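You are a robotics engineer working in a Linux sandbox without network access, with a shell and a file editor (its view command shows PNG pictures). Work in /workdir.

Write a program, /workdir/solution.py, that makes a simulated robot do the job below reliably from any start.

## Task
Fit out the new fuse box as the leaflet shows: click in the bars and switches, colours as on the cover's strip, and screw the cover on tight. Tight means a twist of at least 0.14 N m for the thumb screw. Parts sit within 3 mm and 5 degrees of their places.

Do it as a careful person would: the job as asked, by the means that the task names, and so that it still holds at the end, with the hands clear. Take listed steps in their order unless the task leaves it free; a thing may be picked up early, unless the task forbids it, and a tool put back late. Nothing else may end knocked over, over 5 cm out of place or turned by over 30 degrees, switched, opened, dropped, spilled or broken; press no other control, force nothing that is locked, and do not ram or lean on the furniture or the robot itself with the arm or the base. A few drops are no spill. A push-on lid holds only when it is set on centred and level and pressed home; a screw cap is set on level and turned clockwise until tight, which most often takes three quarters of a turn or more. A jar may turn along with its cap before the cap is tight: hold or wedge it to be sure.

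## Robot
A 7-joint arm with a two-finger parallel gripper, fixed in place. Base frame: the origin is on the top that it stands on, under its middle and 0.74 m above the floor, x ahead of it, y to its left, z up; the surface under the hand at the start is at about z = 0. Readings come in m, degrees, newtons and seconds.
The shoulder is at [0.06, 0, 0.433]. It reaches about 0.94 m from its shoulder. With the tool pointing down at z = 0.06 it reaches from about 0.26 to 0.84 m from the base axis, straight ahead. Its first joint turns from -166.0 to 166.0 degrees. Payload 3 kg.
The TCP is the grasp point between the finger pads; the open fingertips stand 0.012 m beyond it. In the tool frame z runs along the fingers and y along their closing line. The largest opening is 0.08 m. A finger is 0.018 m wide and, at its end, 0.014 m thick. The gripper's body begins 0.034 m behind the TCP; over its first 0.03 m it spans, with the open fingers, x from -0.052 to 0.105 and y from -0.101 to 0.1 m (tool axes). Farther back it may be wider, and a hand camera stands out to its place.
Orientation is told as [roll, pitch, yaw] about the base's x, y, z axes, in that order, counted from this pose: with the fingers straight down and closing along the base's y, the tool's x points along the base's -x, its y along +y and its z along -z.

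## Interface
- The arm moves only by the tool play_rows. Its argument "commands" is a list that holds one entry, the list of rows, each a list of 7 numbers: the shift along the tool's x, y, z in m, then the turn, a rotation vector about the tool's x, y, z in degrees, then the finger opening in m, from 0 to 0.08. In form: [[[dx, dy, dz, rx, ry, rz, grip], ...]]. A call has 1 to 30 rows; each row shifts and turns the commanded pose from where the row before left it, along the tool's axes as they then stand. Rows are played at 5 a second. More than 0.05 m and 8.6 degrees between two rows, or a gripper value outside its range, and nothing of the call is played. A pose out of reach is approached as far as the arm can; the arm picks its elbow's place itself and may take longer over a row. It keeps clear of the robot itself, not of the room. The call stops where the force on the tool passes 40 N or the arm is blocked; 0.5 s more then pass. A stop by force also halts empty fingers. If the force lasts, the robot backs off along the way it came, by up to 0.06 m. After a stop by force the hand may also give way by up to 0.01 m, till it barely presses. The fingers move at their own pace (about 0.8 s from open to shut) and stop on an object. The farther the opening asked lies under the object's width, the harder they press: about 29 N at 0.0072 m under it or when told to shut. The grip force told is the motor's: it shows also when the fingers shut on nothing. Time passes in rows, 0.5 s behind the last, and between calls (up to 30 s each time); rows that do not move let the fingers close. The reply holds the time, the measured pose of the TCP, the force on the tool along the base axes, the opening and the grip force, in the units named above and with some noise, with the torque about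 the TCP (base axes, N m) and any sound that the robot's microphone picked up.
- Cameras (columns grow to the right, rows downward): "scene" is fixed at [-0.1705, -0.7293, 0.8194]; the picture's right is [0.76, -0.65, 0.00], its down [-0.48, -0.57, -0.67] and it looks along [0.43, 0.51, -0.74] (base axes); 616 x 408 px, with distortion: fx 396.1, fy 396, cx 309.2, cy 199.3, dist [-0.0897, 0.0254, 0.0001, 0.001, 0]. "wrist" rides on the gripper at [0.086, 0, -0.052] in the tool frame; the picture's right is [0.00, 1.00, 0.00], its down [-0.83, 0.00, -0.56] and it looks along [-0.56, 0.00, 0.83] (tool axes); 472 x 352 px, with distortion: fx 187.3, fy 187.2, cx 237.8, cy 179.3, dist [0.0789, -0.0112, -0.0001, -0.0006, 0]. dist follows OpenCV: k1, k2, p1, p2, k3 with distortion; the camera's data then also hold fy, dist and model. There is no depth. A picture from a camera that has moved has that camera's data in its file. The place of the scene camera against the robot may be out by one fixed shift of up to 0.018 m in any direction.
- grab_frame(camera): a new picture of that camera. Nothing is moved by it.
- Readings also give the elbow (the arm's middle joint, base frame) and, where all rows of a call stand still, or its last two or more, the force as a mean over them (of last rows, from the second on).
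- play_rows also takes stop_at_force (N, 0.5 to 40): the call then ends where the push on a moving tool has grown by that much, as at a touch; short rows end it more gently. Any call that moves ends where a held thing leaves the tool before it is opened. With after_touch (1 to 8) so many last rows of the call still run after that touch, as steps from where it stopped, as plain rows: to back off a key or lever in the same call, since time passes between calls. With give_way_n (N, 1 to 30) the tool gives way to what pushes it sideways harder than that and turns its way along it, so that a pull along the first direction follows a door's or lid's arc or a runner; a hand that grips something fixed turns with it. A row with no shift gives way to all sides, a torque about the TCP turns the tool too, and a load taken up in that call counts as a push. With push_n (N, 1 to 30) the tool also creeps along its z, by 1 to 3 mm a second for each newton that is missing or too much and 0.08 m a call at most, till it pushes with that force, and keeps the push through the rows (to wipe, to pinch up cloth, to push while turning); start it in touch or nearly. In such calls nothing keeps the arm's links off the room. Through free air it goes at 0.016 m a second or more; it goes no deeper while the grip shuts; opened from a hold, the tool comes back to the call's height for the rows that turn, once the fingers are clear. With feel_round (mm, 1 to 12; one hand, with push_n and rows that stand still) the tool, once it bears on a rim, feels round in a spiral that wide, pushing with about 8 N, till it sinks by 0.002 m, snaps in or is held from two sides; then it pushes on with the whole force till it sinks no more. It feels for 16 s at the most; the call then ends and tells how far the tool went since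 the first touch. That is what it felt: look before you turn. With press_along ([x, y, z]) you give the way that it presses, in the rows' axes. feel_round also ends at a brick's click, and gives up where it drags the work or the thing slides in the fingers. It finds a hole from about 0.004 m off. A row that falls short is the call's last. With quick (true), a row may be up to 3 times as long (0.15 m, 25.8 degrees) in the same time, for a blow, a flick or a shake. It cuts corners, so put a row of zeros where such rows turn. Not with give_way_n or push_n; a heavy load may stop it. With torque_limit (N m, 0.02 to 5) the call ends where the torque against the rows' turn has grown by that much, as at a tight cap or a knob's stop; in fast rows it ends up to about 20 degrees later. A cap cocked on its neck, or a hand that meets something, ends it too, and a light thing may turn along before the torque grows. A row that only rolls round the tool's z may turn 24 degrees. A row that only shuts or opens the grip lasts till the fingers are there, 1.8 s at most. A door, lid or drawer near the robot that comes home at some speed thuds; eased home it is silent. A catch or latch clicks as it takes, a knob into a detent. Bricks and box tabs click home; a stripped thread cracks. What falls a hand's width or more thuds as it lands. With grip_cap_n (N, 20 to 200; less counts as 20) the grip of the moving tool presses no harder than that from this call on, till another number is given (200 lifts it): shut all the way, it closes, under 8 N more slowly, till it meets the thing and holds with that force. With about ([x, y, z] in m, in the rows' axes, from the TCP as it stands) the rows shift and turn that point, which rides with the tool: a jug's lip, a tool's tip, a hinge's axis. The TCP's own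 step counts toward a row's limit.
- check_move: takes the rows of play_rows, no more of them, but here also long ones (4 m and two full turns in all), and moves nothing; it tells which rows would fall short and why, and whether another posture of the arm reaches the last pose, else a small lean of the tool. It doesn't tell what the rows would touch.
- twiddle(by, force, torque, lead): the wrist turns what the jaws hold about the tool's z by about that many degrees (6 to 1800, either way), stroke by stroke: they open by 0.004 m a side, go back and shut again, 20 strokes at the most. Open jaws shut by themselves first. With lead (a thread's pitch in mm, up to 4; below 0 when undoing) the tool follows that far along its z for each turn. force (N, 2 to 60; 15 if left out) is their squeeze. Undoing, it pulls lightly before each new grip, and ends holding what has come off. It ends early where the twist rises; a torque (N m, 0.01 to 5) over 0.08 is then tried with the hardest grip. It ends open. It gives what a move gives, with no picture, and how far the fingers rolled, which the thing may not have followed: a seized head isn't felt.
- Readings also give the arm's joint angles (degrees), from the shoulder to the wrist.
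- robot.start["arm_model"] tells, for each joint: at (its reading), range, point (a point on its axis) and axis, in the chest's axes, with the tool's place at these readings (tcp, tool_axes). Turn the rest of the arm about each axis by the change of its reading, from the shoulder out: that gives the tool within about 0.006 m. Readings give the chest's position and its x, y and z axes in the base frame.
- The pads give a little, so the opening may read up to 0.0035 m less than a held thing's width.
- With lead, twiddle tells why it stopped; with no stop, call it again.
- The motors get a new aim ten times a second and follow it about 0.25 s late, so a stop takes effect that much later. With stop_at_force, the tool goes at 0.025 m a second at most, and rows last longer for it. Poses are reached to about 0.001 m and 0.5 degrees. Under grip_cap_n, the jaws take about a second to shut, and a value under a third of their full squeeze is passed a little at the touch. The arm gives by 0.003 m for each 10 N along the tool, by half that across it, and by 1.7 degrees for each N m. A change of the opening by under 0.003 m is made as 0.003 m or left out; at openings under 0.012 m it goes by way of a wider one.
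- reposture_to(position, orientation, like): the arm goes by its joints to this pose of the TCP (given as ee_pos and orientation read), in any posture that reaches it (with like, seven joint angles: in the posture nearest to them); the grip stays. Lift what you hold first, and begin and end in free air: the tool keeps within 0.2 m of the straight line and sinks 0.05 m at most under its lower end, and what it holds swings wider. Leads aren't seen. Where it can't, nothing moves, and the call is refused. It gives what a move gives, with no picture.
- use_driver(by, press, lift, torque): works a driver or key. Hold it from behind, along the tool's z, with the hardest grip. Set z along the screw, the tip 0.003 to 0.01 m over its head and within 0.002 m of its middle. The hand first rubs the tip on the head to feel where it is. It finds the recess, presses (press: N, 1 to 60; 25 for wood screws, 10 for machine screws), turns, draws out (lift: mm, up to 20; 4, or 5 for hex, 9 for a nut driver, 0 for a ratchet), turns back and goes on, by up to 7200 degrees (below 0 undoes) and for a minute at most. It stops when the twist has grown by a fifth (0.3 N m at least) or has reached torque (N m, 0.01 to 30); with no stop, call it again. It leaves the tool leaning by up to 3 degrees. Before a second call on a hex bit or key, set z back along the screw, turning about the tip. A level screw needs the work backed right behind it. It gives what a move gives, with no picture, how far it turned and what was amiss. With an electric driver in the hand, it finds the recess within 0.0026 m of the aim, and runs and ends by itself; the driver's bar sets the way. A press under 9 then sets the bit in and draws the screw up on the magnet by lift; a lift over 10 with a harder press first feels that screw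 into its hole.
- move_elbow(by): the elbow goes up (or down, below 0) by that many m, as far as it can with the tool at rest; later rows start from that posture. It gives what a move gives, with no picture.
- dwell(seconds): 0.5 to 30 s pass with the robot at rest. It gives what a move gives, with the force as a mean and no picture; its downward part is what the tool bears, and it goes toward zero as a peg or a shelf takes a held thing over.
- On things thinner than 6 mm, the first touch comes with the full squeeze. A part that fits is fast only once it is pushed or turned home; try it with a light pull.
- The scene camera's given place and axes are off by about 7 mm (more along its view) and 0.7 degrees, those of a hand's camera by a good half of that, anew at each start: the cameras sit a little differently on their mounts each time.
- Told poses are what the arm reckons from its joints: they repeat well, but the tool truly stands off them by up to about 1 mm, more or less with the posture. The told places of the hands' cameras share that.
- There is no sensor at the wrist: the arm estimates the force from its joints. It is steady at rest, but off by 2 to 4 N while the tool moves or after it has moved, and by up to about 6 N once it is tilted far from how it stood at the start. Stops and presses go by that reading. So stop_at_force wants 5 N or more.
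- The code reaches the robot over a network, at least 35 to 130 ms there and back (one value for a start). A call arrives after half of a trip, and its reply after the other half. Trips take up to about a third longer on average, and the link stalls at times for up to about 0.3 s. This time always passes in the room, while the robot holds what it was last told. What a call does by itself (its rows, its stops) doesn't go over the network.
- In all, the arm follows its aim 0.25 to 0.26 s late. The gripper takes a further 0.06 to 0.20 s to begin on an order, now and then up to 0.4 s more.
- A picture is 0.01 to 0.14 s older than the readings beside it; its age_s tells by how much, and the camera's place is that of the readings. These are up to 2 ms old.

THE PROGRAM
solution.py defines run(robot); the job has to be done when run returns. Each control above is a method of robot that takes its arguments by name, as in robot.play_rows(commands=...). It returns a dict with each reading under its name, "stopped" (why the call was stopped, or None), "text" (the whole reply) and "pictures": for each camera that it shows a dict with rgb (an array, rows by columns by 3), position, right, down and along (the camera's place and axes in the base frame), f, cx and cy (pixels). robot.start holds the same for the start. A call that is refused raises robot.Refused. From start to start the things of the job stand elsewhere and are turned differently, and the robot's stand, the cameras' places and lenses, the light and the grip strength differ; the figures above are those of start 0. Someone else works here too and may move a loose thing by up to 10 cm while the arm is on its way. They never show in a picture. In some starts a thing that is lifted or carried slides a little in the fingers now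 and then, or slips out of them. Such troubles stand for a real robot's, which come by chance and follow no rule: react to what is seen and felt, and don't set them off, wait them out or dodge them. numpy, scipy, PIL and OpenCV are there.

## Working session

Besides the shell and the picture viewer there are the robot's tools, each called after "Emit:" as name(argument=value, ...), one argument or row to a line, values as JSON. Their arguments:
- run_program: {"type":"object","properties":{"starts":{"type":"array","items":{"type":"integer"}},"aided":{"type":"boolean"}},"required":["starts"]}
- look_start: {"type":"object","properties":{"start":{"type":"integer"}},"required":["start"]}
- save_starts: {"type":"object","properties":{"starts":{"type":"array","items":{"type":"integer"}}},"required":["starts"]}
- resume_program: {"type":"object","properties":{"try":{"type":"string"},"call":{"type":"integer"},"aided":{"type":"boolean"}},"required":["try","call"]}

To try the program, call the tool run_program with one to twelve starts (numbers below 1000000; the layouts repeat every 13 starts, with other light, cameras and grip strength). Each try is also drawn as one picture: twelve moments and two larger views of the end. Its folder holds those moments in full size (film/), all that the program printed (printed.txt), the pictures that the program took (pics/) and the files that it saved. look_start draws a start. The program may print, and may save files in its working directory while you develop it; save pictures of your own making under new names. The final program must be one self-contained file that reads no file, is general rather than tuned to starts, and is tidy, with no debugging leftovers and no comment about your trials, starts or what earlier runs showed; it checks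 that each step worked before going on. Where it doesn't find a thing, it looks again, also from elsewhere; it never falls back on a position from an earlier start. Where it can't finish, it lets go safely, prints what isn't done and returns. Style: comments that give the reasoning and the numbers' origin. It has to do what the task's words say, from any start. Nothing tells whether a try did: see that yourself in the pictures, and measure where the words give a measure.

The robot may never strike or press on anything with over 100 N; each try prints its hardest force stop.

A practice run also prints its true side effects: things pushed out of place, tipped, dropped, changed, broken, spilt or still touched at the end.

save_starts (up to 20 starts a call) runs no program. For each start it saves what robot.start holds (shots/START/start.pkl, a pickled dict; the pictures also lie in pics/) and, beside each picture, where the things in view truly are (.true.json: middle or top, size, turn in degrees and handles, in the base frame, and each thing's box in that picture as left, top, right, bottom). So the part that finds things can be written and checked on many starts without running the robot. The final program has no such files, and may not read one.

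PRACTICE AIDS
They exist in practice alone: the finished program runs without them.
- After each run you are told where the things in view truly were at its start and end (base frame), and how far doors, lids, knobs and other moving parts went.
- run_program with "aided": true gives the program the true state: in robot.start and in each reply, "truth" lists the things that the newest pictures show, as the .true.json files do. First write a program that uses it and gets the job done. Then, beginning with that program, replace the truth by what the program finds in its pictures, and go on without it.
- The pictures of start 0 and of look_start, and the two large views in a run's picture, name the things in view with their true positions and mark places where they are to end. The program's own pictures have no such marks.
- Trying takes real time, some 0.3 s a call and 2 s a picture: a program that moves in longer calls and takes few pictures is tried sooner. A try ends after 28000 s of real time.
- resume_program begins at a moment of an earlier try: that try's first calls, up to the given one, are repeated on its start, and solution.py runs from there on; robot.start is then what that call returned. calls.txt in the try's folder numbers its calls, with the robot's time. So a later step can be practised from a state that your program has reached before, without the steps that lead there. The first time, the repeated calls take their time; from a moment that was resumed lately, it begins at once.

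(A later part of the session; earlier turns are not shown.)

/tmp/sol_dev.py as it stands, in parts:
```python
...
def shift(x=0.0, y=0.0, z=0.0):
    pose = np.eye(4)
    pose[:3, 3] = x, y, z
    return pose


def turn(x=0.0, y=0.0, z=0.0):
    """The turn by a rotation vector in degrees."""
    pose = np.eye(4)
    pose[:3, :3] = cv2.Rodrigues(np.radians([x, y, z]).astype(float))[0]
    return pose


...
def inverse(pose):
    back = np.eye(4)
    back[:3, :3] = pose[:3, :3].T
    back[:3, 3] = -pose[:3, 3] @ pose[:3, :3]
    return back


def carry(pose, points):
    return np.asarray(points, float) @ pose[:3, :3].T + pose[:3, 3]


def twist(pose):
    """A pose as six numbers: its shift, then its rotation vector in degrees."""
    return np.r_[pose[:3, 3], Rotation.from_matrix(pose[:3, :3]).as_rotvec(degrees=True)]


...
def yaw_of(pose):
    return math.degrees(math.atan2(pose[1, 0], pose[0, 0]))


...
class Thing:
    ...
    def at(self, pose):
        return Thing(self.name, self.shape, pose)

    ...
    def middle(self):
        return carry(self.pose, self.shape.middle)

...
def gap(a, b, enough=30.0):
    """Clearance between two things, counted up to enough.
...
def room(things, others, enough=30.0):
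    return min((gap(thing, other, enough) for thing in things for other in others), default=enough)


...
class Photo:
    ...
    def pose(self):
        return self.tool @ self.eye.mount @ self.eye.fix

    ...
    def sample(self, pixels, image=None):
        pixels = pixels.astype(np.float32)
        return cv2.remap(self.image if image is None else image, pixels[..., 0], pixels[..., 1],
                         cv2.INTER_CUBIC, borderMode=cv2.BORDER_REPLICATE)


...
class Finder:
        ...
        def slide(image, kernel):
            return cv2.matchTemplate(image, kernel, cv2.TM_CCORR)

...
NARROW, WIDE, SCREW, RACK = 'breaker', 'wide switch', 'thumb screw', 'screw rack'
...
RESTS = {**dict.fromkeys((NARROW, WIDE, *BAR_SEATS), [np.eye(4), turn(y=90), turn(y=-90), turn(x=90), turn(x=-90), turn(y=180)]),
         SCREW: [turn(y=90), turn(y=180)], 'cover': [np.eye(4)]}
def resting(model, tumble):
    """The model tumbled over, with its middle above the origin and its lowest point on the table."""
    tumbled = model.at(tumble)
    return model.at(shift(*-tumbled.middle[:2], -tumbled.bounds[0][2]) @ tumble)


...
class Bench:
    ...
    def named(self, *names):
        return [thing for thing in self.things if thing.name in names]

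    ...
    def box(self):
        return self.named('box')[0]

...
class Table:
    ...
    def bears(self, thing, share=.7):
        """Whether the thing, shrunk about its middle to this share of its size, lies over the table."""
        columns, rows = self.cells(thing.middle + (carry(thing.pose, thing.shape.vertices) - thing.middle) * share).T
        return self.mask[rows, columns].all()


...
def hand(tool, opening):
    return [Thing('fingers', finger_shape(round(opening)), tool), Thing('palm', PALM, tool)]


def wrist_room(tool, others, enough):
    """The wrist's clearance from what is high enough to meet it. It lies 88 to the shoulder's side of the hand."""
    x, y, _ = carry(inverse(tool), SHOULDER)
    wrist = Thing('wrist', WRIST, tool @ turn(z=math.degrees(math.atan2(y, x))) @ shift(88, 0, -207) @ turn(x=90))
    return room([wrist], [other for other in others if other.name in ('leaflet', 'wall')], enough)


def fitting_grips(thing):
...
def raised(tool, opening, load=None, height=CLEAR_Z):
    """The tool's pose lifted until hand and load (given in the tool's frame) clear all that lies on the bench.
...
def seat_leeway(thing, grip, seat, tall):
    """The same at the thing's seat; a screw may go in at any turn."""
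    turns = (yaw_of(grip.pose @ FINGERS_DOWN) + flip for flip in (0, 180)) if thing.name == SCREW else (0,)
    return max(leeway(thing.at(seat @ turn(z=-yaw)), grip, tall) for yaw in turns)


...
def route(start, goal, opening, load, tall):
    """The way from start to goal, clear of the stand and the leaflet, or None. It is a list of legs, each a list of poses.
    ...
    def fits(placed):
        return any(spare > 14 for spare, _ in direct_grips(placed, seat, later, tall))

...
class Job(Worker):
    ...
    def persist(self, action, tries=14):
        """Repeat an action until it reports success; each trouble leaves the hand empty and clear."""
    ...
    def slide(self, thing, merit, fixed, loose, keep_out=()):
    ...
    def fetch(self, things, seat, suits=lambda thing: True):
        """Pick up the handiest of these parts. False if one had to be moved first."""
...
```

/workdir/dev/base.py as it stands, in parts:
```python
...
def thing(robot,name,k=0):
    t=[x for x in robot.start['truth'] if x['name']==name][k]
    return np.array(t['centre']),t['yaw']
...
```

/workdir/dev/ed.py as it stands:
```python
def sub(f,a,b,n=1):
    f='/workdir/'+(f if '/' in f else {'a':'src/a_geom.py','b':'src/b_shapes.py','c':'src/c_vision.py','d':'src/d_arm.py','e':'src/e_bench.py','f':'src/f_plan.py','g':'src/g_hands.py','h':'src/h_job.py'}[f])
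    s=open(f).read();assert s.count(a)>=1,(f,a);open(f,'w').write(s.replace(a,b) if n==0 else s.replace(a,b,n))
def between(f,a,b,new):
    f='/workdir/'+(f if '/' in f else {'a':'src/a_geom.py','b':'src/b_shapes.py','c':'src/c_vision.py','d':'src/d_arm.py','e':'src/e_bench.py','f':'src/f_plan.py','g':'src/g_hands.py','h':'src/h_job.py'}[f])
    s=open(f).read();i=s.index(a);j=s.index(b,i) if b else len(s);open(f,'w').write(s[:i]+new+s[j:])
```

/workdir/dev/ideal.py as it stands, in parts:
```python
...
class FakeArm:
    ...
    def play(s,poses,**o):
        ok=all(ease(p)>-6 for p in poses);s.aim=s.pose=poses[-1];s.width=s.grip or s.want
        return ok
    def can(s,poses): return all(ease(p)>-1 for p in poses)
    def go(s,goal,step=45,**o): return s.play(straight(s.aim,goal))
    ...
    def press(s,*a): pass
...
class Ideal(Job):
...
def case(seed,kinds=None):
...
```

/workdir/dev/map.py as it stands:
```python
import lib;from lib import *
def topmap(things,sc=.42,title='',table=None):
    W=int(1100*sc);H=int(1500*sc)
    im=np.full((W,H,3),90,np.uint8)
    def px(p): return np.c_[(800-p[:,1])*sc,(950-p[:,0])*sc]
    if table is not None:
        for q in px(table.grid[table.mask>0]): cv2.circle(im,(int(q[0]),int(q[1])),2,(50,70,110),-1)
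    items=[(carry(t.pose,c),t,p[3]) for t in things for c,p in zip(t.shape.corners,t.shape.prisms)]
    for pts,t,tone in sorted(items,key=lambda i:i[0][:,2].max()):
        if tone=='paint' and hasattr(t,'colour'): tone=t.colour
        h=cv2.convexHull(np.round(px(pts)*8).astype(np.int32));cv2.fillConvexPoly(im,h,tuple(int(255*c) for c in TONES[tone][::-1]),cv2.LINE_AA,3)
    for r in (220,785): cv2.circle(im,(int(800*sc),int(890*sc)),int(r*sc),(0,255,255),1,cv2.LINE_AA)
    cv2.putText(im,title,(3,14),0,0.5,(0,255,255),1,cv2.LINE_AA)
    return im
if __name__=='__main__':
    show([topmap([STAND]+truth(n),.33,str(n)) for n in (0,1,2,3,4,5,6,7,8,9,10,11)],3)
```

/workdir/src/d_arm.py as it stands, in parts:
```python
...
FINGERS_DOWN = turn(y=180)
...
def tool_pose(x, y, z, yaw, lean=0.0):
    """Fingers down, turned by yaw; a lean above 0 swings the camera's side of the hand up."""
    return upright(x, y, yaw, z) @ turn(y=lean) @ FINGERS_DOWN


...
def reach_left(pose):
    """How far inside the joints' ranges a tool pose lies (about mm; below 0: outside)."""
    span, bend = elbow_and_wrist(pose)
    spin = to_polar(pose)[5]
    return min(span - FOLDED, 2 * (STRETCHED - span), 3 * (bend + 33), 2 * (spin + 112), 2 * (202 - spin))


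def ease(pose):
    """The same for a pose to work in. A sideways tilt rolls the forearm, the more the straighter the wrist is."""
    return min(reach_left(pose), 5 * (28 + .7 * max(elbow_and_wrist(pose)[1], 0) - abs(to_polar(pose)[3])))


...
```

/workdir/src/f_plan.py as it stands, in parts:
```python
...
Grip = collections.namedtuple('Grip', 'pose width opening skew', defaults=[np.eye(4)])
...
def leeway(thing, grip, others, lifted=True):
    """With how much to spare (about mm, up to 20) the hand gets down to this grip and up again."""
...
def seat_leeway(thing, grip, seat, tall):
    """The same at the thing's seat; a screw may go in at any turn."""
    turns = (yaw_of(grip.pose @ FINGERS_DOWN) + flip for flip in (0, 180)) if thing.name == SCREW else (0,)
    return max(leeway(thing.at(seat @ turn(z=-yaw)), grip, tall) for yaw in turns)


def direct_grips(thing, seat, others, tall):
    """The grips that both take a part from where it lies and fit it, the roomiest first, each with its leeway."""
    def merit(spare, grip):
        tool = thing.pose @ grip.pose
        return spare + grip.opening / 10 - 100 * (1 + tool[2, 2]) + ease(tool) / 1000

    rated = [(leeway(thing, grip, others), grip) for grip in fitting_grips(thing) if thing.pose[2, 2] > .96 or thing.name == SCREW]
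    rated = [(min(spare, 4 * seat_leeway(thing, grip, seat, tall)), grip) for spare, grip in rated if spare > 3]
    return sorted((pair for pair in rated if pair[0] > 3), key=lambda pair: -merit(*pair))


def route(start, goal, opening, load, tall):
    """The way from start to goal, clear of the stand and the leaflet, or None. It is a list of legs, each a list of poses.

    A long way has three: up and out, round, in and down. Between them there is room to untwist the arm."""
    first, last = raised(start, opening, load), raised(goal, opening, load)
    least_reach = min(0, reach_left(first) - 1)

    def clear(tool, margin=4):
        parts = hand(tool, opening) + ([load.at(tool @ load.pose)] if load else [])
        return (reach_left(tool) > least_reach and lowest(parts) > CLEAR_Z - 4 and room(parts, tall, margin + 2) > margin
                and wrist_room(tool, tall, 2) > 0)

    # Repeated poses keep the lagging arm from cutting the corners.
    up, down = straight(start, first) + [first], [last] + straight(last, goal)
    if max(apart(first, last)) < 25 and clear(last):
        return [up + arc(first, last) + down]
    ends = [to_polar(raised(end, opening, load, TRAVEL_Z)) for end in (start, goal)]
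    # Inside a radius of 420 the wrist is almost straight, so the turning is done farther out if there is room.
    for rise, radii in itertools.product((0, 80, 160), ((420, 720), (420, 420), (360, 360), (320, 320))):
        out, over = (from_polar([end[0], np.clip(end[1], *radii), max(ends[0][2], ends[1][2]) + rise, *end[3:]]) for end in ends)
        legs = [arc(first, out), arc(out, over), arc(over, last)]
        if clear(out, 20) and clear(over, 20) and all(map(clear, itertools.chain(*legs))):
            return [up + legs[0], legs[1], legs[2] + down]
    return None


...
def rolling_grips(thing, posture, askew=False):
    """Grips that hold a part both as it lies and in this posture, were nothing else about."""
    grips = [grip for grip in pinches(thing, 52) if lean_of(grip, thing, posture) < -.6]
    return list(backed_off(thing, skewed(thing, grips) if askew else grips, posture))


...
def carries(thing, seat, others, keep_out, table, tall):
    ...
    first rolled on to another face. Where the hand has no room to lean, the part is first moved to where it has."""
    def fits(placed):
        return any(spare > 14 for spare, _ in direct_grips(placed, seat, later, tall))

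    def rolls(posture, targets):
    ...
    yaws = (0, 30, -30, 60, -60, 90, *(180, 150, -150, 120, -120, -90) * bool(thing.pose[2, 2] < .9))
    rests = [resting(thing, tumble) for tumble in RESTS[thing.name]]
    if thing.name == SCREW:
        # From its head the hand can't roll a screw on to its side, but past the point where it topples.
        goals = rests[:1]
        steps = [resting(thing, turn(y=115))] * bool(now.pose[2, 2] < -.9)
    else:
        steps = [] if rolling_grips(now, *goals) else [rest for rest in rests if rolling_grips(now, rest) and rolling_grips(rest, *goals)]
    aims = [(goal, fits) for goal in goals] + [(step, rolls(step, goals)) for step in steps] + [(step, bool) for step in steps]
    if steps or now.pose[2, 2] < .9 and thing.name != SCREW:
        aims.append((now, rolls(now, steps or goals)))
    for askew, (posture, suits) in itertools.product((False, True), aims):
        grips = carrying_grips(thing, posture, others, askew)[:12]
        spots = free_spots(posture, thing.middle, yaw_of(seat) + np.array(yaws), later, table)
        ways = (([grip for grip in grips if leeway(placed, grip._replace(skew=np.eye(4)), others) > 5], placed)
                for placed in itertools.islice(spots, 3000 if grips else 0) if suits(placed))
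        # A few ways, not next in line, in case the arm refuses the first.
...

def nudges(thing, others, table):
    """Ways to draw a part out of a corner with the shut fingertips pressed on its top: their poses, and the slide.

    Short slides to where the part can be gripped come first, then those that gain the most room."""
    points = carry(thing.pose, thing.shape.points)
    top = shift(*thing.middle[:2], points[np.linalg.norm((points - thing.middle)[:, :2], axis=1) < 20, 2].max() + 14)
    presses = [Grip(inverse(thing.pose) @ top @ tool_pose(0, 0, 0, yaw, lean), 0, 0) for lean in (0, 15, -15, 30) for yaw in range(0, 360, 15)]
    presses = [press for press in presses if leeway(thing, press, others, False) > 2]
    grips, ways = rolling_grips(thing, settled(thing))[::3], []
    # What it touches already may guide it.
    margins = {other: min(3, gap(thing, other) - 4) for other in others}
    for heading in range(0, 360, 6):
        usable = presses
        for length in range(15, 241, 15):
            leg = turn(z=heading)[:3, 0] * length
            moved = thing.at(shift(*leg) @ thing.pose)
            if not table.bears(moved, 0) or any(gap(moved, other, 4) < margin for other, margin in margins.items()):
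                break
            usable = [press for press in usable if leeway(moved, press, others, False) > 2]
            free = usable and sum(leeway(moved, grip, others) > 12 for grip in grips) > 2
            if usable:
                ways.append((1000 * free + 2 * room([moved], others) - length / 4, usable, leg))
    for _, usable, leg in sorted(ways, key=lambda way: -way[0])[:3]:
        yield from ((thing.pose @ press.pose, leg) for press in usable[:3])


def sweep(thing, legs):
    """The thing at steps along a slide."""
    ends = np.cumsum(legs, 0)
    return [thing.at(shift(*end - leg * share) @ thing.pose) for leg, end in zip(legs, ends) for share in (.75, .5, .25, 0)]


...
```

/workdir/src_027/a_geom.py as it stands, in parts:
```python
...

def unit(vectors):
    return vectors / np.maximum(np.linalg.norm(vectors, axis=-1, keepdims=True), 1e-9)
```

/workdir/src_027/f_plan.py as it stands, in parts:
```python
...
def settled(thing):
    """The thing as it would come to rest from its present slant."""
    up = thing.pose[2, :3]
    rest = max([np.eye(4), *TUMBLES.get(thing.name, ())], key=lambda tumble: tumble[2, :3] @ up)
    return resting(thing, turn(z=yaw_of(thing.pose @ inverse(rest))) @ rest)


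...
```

```bash
cd /workdir; cat > dev/e_.py <<'EOF'
from ed import *
between('f','def nudges(','def sweep(','''def nudges(thing, others, table):
    """Ways to draw a part out of a corner with the shut fingertips pressed on its top: their poses, and the slide.

    Short slides to where the part can be gripped in many ways come first, then those that gain the most room."""
    points = carry(thing.pose, thing.shape.points)
    top = shift(*thing.middle[:2], points[np.linalg.norm((points - thing.middle)[:, :2], axis=1) < 20, 2].max() + 14)
    presses = [Grip(inverse(thing.pose) @ top @ tool_pose(0, 0, 0, yaw, lean), 0, 0) for lean in (0, 15, -15, 30) for yaw in range(0, 360, 15)]
    presses = sample([press for press in presses if leeway(thing, press, others, False) > 2], 12)
    grips, ways = sample(rolling_grips(thing, settled(thing)), 20), []
    # What it touches already may guide it.
    margins = {other: min(3, gap(thing, other) - 4) for other in others}
    for heading in range(0, 360, 10):
        usable = presses
        for length in range(20, 241, 20):
            leg = turn(z=heading)[:3, 0] * length
            moved = thing.at(shift(*leg) @ thing.pose)
            if not table.bears(moved, 0) or any(gap(moved, other, 4) < margin for other, margin in margins.items()):
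                break
            if not (usable := [press for press in usable if leeway(moved, press, others, False) > 2]):
                break
            free = np.mean([leeway(moved, grip, others) > 12 for grip in grips])
            ways.append((400 * free + 2 * room([moved], others) - length / 4, usable, leg))
            if free > .4:
                break
    for _, usable, leg in sorted(ways, key=lambda way: -way[0])[:3]:
        yield from ((thing.pose @ press.pose, leg) for press in usable[:3])


''')
sub('a','def unit(','''def sample(items, most):
    """So many of the items, from all over the list."""
    return [items[k] for k in np.linspace(0, len(items) - 1, min(most, len(items))).round().astype(int)]


def unit(''')
EOF
cat dev/ed.py; (cd dev; python e_.py); sed -i 's/ok=all(ease(p)>-6/ok=all(reach_left(p)>-6/; s/return all(ease(p)>-1/return all(reach_left(p)>-1/' dev/ideal.py; python dev/mk.py; grep -n "def nudges" -A3 src/f_plan.py; grep -n "def sweep" src/f_plan.py; cd dev; export OMP_NUM_THREADS=1; timeout 300 python -m cProfile -s cumtime ideal.py 2 1 screw | head -45 | cut -c1-180
```

```text
def sub(f,a,b,n=1):
    f='/workdir/'+(f if '/' in f else {'a':'src/a_geom.py','b':'src/b_shapes.py','c':'src/c_vision.py','d':'src/d_arm.py','e':'src/e_bench.py','f':'src/f_plan.py','g':'src/g_hands.py','h':'src/h_job.py'}[f])
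    s=open(f).read();assert s.count(a)>=1,(f,a);open(f,'w').write(s.replace(a,b) if n==0 else s.replace(a,b,n))
def between(f,a,b,new):
    f='/workdir/'+(f if '/' in f else {'a':'src/a_geom.py','b':'src/b_shapes.py','c':'src/c_vision.py','d':'src/d_arm.py','e':'src/e_bench.py','f':'src/f_plan.py','g':'src/g_hands.py','h':'src/h_job.py'}[f])
    s=open(f).read();i=s.index(a);j=s.index(b,i) if b else len(s);open(f,'w').write(s[:i]+new+s[j:])
234:def nudges(thing, others, table):
235-    """Ways to draw a part out of a corner with the shut fingertips pressed on its top: their poses, and the slide.
236-
237-    Short slides to where the part can be gripped in many ways come first, then those that gain the most room."""
262:def sweep(thing, legs):
```

```bash
cd /workdir/dev; export OMP_NUM_THREADS=1; cat > t50.py <<'EOF'
import sys,signal,cProfile,pstats
from ideal import *
class TO(BaseException): pass
def h(*a): raise TO()
signal.signal(signal.SIGALRM,h);signal.alarm(int(sys.argv[1]))
run,b,tb,t,seat=case(int(sys.argv[2]),sys.argv[3:] or None);print(run,t.name,twist(t.pose).round(),flush=True)
j=Ideal(b,tb);p=cProfile.Profile();p.enable()
try: j.persist(lambda:j.fetch([t],seat));print('ok')
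except (TO,Stuck,Fatal) as e: print(repr(e))
p.disable();print(j.log);pstats.Stats(p).sort_stats('cumtime').print_stats(22)
EOF
timeout 200 python t50.py 90 2 screw | cut -c1-170
```

```text
/workdir/runs/027_start46 thumb screw [ 479.   12.   11.  103.   39. -103.]
TO()
[]
         91932878 function calls (91864386 primitive calls) in 89.938 seconds

   Ordered by: cumulative time
   List reduced from 233 to 22 due to restriction <22>

   ncalls  tottime  percall  cumtime  percall filename:lineno(function)
        1    0.000    0.000   89.938   89.938 /tmp/sol_dev.py:1763(persist)
        1    0.000    0.000   89.934   89.934 /workdir/dev/t50.py:8(<lambda>)
        1    0.000    0.000   89.934   89.934 /tmp/sol_dev.py:1854(fetch)
        1    0.000    0.000   89.753   89.753 /tmp/sol_dev.py:1795(make_way)
        2    0.001    0.000   89.753   44.877 /tmp/sol_dev.py:1279(carries)
        4    0.000    0.000   84.468   21.117 /tmp/sol_dev.py:1309(<genexpr>)
        4    0.009    0.002   84.468   21.117 /tmp/sol_dev.py:1306(<genexpr>)
     3341    0.029    0.000   80.862    0.024 /tmp/sol_dev.py:1209(direct_grips)
     3340    0.008    0.000   80.847    0.024 /tmp/sol_dev.py:1284(fits)
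        1    0.000    0.000   77.778   77.778 /tmp/sol_dev.py:1713(set_aside)
     3342    0.235    0.000   71.984    0.022 /tmp/sol_dev.py:1120(fitting_grips)
     3345    9.696    0.003   65.360    0.020 /tmp/sol_dev.py:1129(pinches)
  5881227   10.736    0.000   40.649    0.000 /tmp/sol_dev.py:21(turn)
  1926494    4.080    0.000   37.208    0.000 /tmp/sol_dev.py:679(tool_pose)
  5881227   19.904    0.000   19.904    0.000 {Rodrigues}
  1934993    2.644    0.000   18.103    0.000 /tmp/sol_dev.py:28(upright)
2236986/2205579    0.385    0.000   16.001    0.000 {built-in method builtins.min}
    11384    0.097    0.000   12.600    0.001 /tmp/sol_dev.py:1187(leeway)
    28317    0.019    0.000   12.597    0.000 /tmp/sol_dev.py:211(room)
   111570    0.702    0.000   12.593    0.000 /tmp/sol_dev.py:188(gap)
   135879    0.063    0.000   12.542    0.000 /tmp/sol_dev.py:212(<genexpr>)
```

```bash
cd /workdir; cat > dev/e_.py <<'EOF'
from ed import *
between('f','def direct_grips(','def route(','''def seat_grips(thing, seat, tall):
    """The grips by which a part that lies like this can be fitted, each with its leeway at the seat."""
    rated = [(4 * seat_leeway(thing, grip, seat, tall), grip) for grip in fitting_grips(thing) if thing.pose[2, 2] > .96 or thing.name == SCREW]
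    return [pair for pair in rated if pair[0] > 3]


def direct_grips(thing, seat, others, tall):
    """Those of them that also have room where the part lies, the roomiest first."""
    def merit(spare, grip):
        tool = thing.pose @ grip.pose
        return spare + grip.opening / 10 - 100 * (1 + tool[2, 2]) + ease(tool) / 1000

    rated = [(min(spare, leeway(thing, grip, others)), grip) for spare, grip in seat_grips(thing, seat, tall)]
    return sorted((pair for pair in rated if pair[0] > 3), key=lambda pair: -merit(*pair))


''')
sub('f','''    def fits(placed):
        return any(spare > 14 for spare, _ in direct_grips(placed, seat, later, tall))
''','''    def fits(posture):
        grips = sample([grip for _, grip in seat_grips(posture, seat, tall)], 16)
        return lambda placed: any(leeway(placed, grip, later) > 14 for grip in grips)
''')
sub('f','aims = [(goal, fits) for goal in goals]','aims = [(goal, fits(goal)) for goal in goals]')
EOF
(cd dev; python e_.py); python dev/mk.py; cd dev; export OMP_NUM_THREADS=1; cat > t51.py <<'EOF'
from ideal import *
run,b,tb,t,seat=case(2,['screw'])
g=resting(t,RESTS[SCREW][0]);place=b.box.pose@seat
print(twist(place).round(),[twist(l.pose).round() for l in b.named('leaflet')])
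for grip in fitting_grips(g):
    out=[]
    for flip in (0,180):
        yaw=yaw_of(grip.pose@FINGERS_DOWN)+flip
        th=g.at(place@turn(z=-yaw));tool=th.pose@grip.pose
        out.append((round(leeway(th,grip,b.tall)),round(ease(tool)),round(reach_left(raised(tool,grip.opening,g.at(inverse(grip.pose))))),round(wrist_room(tool,b.tall,30)),round(room(hand(tool,30),b.tall))))
    print(twist(grip.pose).round(),out)
EOF
python t51.py | head -30; timeout 200 python t50.py 90 2 screw | cut -c1-170 | head -20
```

```text
[361.  43.  69.  -0.   0. -81.] [array([518., -32.,   0.,  50., -42., -72.])]
[ -6.   0.  30.   0. 135.   0.] [(-22, -22, 44, 30, 30), (-16, -16, 65, 30, 30)]
[ -8.   0.  24.   0. 140.   0.] [(-14, -14, 43, 30, 30), (-8, -8, 60, 30, 30)]
/workdir/runs/027_start46 thumb screw [ 479.   12.   11.  103.   39. -103.]
TO()
['nudge[ -41. -113.]', 'lost', 'nudge[-52. -30.]', 'lost', 'nudge[-20.   0.]', 'lost', 'nudge[20.  0.]', 'lost']
         50773414 function calls (50648876 primitive calls) in 89.944 seconds

   Ordered by: cumulative time
   List reduced from 304 to 22 due to restriction <22>

   ncalls  tottime  percall  cumtime  percall filename:lineno(function)
        1    0.000    0.000   89.944   89.944 /tmp/sol_dev.py:1769(persist)
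        5    0.000    0.000   89.937   17.987 /workdir/dev/t50.py:8(<lambda>)
        5    0.000    0.000   89.937   17.987 /tmp/sol_dev.py:1860(fetch)
        5    0.000    0.000   89.096   17.819 /tmp/sol_dev.py:1801(make_way)
644567/536710    0.332    0.000   71.565    0.000 {built-in method builtins.min}
   696771    3.038    0.000   68.047    0.000 /tmp/sol_dev.py:188(gap)
   137292    0.067    0.000   67.897    0.000 /tmp/sol_dev.py:211(room)
   816512    0.305    0.000   67.672    0.000 /tmp/sol_dev.py:212(<genexpr>)
       10    0.003    0.000   63.260    6.326 /tmp/sol_dev.py:1284(carries)
       20    0.000    0.000   45.365    2.268 /tmp/sol_dev.py:1315(<genexpr>)
       20    0.032    0.002   45.365    2.268 /tmp/sol_dev.py:1312(<genexpr>)
```

```bash
cd /workdir; cat > dev/e_.py <<'EOF'
from ed import *
sub('f','''    """The same at the thing's seat; a screw may go in at any turn."""
    turns = (yaw_of(grip.pose @ FINGERS_DOWN) + flip for flip in (0, 180)) if thing.name == SCREW else (0,)
''','''    """The same at the thing's seat. A screw goes in at any turn that has the fingers within 30 degrees of the box's y axis."""
    turns = yaw_of(grip.pose @ FINGERS_DOWN) + np.array((-30, 0, 30, 150, 180, 210)) if thing.name == SCREW else (0,)
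''')
EOF
(cd dev; python e_.py); python dev/mk.py; cd dev; export OMP_NUM_THREADS=1; (timeout 500 python ideal.py 0 50 screw > /tmp/i1.txt 2>&1 &) ; timeout 500 python ideal.py 190 60 bar busbar wide narrow narrow > /tmp/i2.txt 2>&1; sleep 1; cat /tmp/i1.txt /tmp/i2.txt
```

```text
4 44 thumb screw [ 398. -242.   29.  180.    3.   -0.] cpu 21 ok thum>[ 428. -152.   29.    9.  180.   -0.] lost thum>[429.  11.  22.  94.  82. -60.] lost thum>[426.  13.  11. -64.  73.  64.] lost
8 44 thumb screw [ 449. -353.   11.  105.   37. -105.] cpu 15 ok nudge[ -38. -217.] lost
10 46 thumb screw [ 479. -145.   29.   86.  158.   -0.] cpu 5 ok thum>[ 479. -175.   29.  145.  107.   -0.] lost thum>[ 470. -165.   22.   50.  106.  -32.] lost thum>[ 378. -184.   11.  -31.   86.   31.] lost
13 47 thumb screw [ 479. -149.   29.  -17.  179.    0.] cpu 7 ok thum>[ 449. -119.   29.   21.  179.   -0.] lost thum>[439. -96.  22. -36. 111.  23.] lost thum>[ 388. -224.   11.   65.   72.  -65.] lost
14 28 thumb screw [ 593.   79.   29. -145.  106.    0.] cpu 11 ok thum>[623.  79.  29.  93. 154.  -0.] lost thum>[ 635.   74.   22. -141.   25.   90.] lost thum>[500. -57.  11.  62.  74. -62.] lost
15 48 thumb screw [ 476. -222.   29.   33.  177.   -0.] cpu 4 ok thum>[ 476. -282.   29.  167.   67.   -0.] lost thum>[ 463. -283.   22.   -5.  115.    3.] lost thum>[ 482. -269.   11.   87.   55.  -87.] lost
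16 40 thumb screw [490.  18.  11.  13.  89. -13.] cpu 21 FAIL stuck lost lost
20 47 thumb screw [484.  80.  29. -41. 175.   0.] cpu 9 ok thum>[424. -40.  29.  87. 157.  -0.] lost thum>[425. -83.  22. -92.  84.  59.] lost thum>[ 393. -205.   11.   65.   72.  -65.] lost
24 34 thumb screw [493. -31.  29. 130. 124.  -0.] cpu 29 ok thum>[ 433. -121.   29.   -6.  180.    0.] lost thum>[ 367. -223.   22.  -65.  100.   42.] lost thum>[ 371. -227.   11.   65.   72.  -65.] lost
25 36 thumb screw [ 469. -137.   29.  112.  141.   -0.] cpu 12 ok thum>[ 439. -137.   29.   33.  177.   -0.] lost thum>[ 378. -120.   22.  -84.   90.   53.] lost thum>[ 350. -213.   11.   72.   67.  -72.] lost
31 40 thumb screw [509. -38.  29. -95. 153.   0.] cpu 10 ok thum>[449. -98.  29.  43. 175.  -0.] lost thum>[ 419. -111.   22.  -86.   88.   55.] lost thum>[ 389. -203.   11.   70.   69.  -70.] lost
197 48 breaker [ 475. -105.   70.   -4.  180.    0.] cpu 21 ok nudge[-52.  30.] lost brea>[ 390. -311.   41.   -5.  125. -125.] brea>[ 393. -345.    0.    0.    0.   65.]
233 28 neutral bar [905. 219.   6. -75. -59.  59.] cpu 9 FAIL stuck lost lost
239 46 neutral bar [469. 218.   6.  82.  43.  43.] cpu 69 FAIL there is no way to move the neutral bar to a free spot nudge[31. 26.] lost nudge[-17. -10.] lost nudge[17. 10.] lost nudge[-17. -10.] lost nudge[17. 10.] lost nudge[-1
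failed 2 of 60
```

```bash
cd /workdir; pkill -f ideal.py; python dev/mk.py; rm -rf src_031; cp -r src src_031; cat dev/hook.py | head -80
```

```text
# ================= development hook =================
import pickle,time,traceback,sys
np.set_printoptions(precision=1,suppress=True,linewidth=200)
_LOG=open('log.txt','w');_D=[0];_X=[0];_N=[0];_P=[0];_J=[None];_T0=time.process_time()
def log(*a): print(f'{_N[0]:4d} '+' '*_D[0],*a,file=_LOG,flush=True)
def _f(x):
    if isinstance(x,Thing): return f'{x.name}@{twist(x.pose).round(1)}'
    if isinstance(x,np.ndarray): return str(twist(x).round(1)) if x.shape==(4,4) else str(x.round(1))
    if isinstance(x,(list,tuple)): return '['+','.join(_f(v) for v in x[:3])+']'
    if isinstance(x,float): return f'{x:.2f}'
    return '' if callable(x) or hasattr(x,'__next__') or isinstance(x,(Photo,dict)) else str(x)
def _wrap(cls,name,after=None):
    f=getattr(cls,name)
    def g(self,*a,**k):
        log(name,*map(_f,a));_D[0]+=1
        try:
            r=f(self,*a,**k)
            if after: after(self,r,*a)
            return r
        except (Trouble,Stuck) as t:
            if not hasattr(t,'told'): t.told=1;log('TROUBLE',t)
            raise
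        finally: _D[0]-=1
    setattr(cls,name,g)
def _state(job):
    return dict(things=[(t.name,t.shape.prisms,t.pose,t.colours,t.lost) for t in job.bench.things],wanted=job.bench.wanted,fix=job.eye.fix,mount=job.eye.mount,
      table=job.table and (job.table.grid,job.table.mask),slots=job.slots,done=job.done,call=_N[0],aim=job.arm.aim,pose=job.arm.pose,grip=job.arm.grip,
      held=job.held and job.bench.things.index(job.held),hold=job.grip and tuple(job.grip))
def _restore(job,s):
    job.bench.things=[]
    for n,p,T,c,l in s['things']:
        t=Thing(n,Shape(p),T);t.colours,t.lost=c,l;job.bench.things.append(t)
    back=next((l.pose for l in job.bench.named('leaflet')),job.bench.box.pose@shift(y=220));job.bench.fixtures=[STAND,Thing('wall',WALL,upright(*back[:2,3],yaw_of(back)))]
    job.bench.wanted=s['wanted'];job.eye.fix=s['fix'];job.eye.mount=s['mount'];job.eye.calibrated=True;job.slots=s['slots'];job.done=s['done']
    job.table=Table.__new__(Table);job.table.grid,job.table.mask=s['table'];job.arm.grip=s['grip']
    job.held=None if s['held'] is None else job.bench.things[s['held']];job.grip=s['hold'] and Grip(*s['hold'])
class _Spy:
    def __init__(s,r): s.r=r;s.start=r.start;s.Refused=r.Refused
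    def __getattr__(s,n):
        def g(**k):
            try: r=getattr(s.r,n)(**k)
            except s.Refused as e: log('REFUSED',n,str(e)[:200]);raise
            _N[0]+=1
            if n=='reposture_to' and not r['stopped']: log('untwist',_J[0].arm.reply['joint angles'],'->',r['joint angles']);return r
            o={a:b for a,b in k.items() if a not in('commands','press_along')}
            if n=='grab_frame':
                _P[0]+=1
                if _J[0].table: pickle.dump(dict(pic=dict(r['pictures']['wrist']),pose=_J[0].arm.pose,width=_J[0].arm.width,state={**_state(_J[0]),'table':None,'things':[(*t[:3],[],t[4]) for t in _state(_J[0])['things']]}),open(f'p{_N[0]:04d}.pkl','wb'))
                else: pickle.dump(dict(pic=dict(r['pictures']['wrist']),pose=_J[0].arm.pose,width=_J[0].arm.width),open(f'p{_N[0]:04d}.pkl','wb'))
                log('photo')
            elif n=='check_move':
                if 'fall short' in r['text']: log('CHECK',r['text'][:260].replace('\n',' '))
            elif o or r['stopped'] or r.get('heard') or n!='play_rows':
                log('>',n[:7],o,np.array(r['ee_pos'])*1000,'F',r['ft_force'],'w',round(r['width']*1000,1),'STOP '+str(r['stopped'])[:110] if r['stopped'] else '','HEARD '+str(r['heard']) if r.get('heard') else '',' | '.join(l for l in r['text'].split('\n') if not l.startswith(('joint','mean f','stops so','clock','ee_pos','ft_force','width','elbow','chest','heard','stopped','grasp_f'))) if n in('twiddle','reposture_to') or 'feel_round' in k or 'torque_limit' in k else '')
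            return r
        return g
def _things(job,*_):
    log('fix',_f(job.eye.fix),'cpu',round(time.process_time()-_T0))
    for t in job.bench.things: log(_f(t),min(('blue','black','green','yellow','orange','red','purple'),key=lambda c:hue_cost(t.colours,c)) if t.colours else '')
_wrap(Job,'survey',_things)
for _n in 'pick_out nudge shift_cover complete set_aside drag put_down make_way fit_bar fit_switch fit_cover bring fit_screw'.split():
    if hasattr(Job,_n): _wrap(Job,_n)
_wrap(Job,'find_again',lambda j,r,t:log('found',_f(t)))
_wrap(Job,'read_cover',lambda j,r:log(j.slots and [s[0] for s in j.slots]))
_wrap(Job,'place_box',lambda j,r:log('merit',round(box_merit(j.bench.box.pose,j.bench.tall)),_f(j.bench.box)))
_wrap(Job,'grasp',lambda j,r,*a:log('NO REACH') if not r else log('grip',_f(j.grip.pose@FINGERS_DOWN),'w',round(j.arm.width,1),'q',j.arm.reply['joint angles']))
_wrap(Job,'push_home',lambda j,r,*a:log('clicked' if r else 'NO CLICK',_f(inverse(j.bench.box.pose)@j.held.pose)))
_wrap(Job,'tighten',lambda j,r,*a:(j.rise(),j.photo(),log('tight',r,j.arm.reply['joint angles'])))
_fit=fit;_last=[]
def fit(things,*a,**k):
    r=_fit(things,*a,**k);_last.append((round(float(r[0][0]),2),int(r[1][0])));return r
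_pin=pin_down
def pin_down(g,ph,o):
    r=_pin(g,ph,o);log('pin',len(g),g[0].middle,'->',None if r is None else (g[0].at(r).middle,r[2,:3].round(2).tolist(),round(fit_freely(g[0].at(r),ph,o),1)),'cpu',round(time.process_time()-_T0));return r
_refresh=Bench.refresh
def _r(self,t,ph):
    T=t.pose;_last.clear();r=_refresh(self,t,ph);d=apart(T,t.pose)
    if r is False or d[0]>2 or d[1]>2 or t.name=='box': log('refresh',t.name,r,_last,'moved',twist(inverse(T)@t.pose).round(1))
    return r
```

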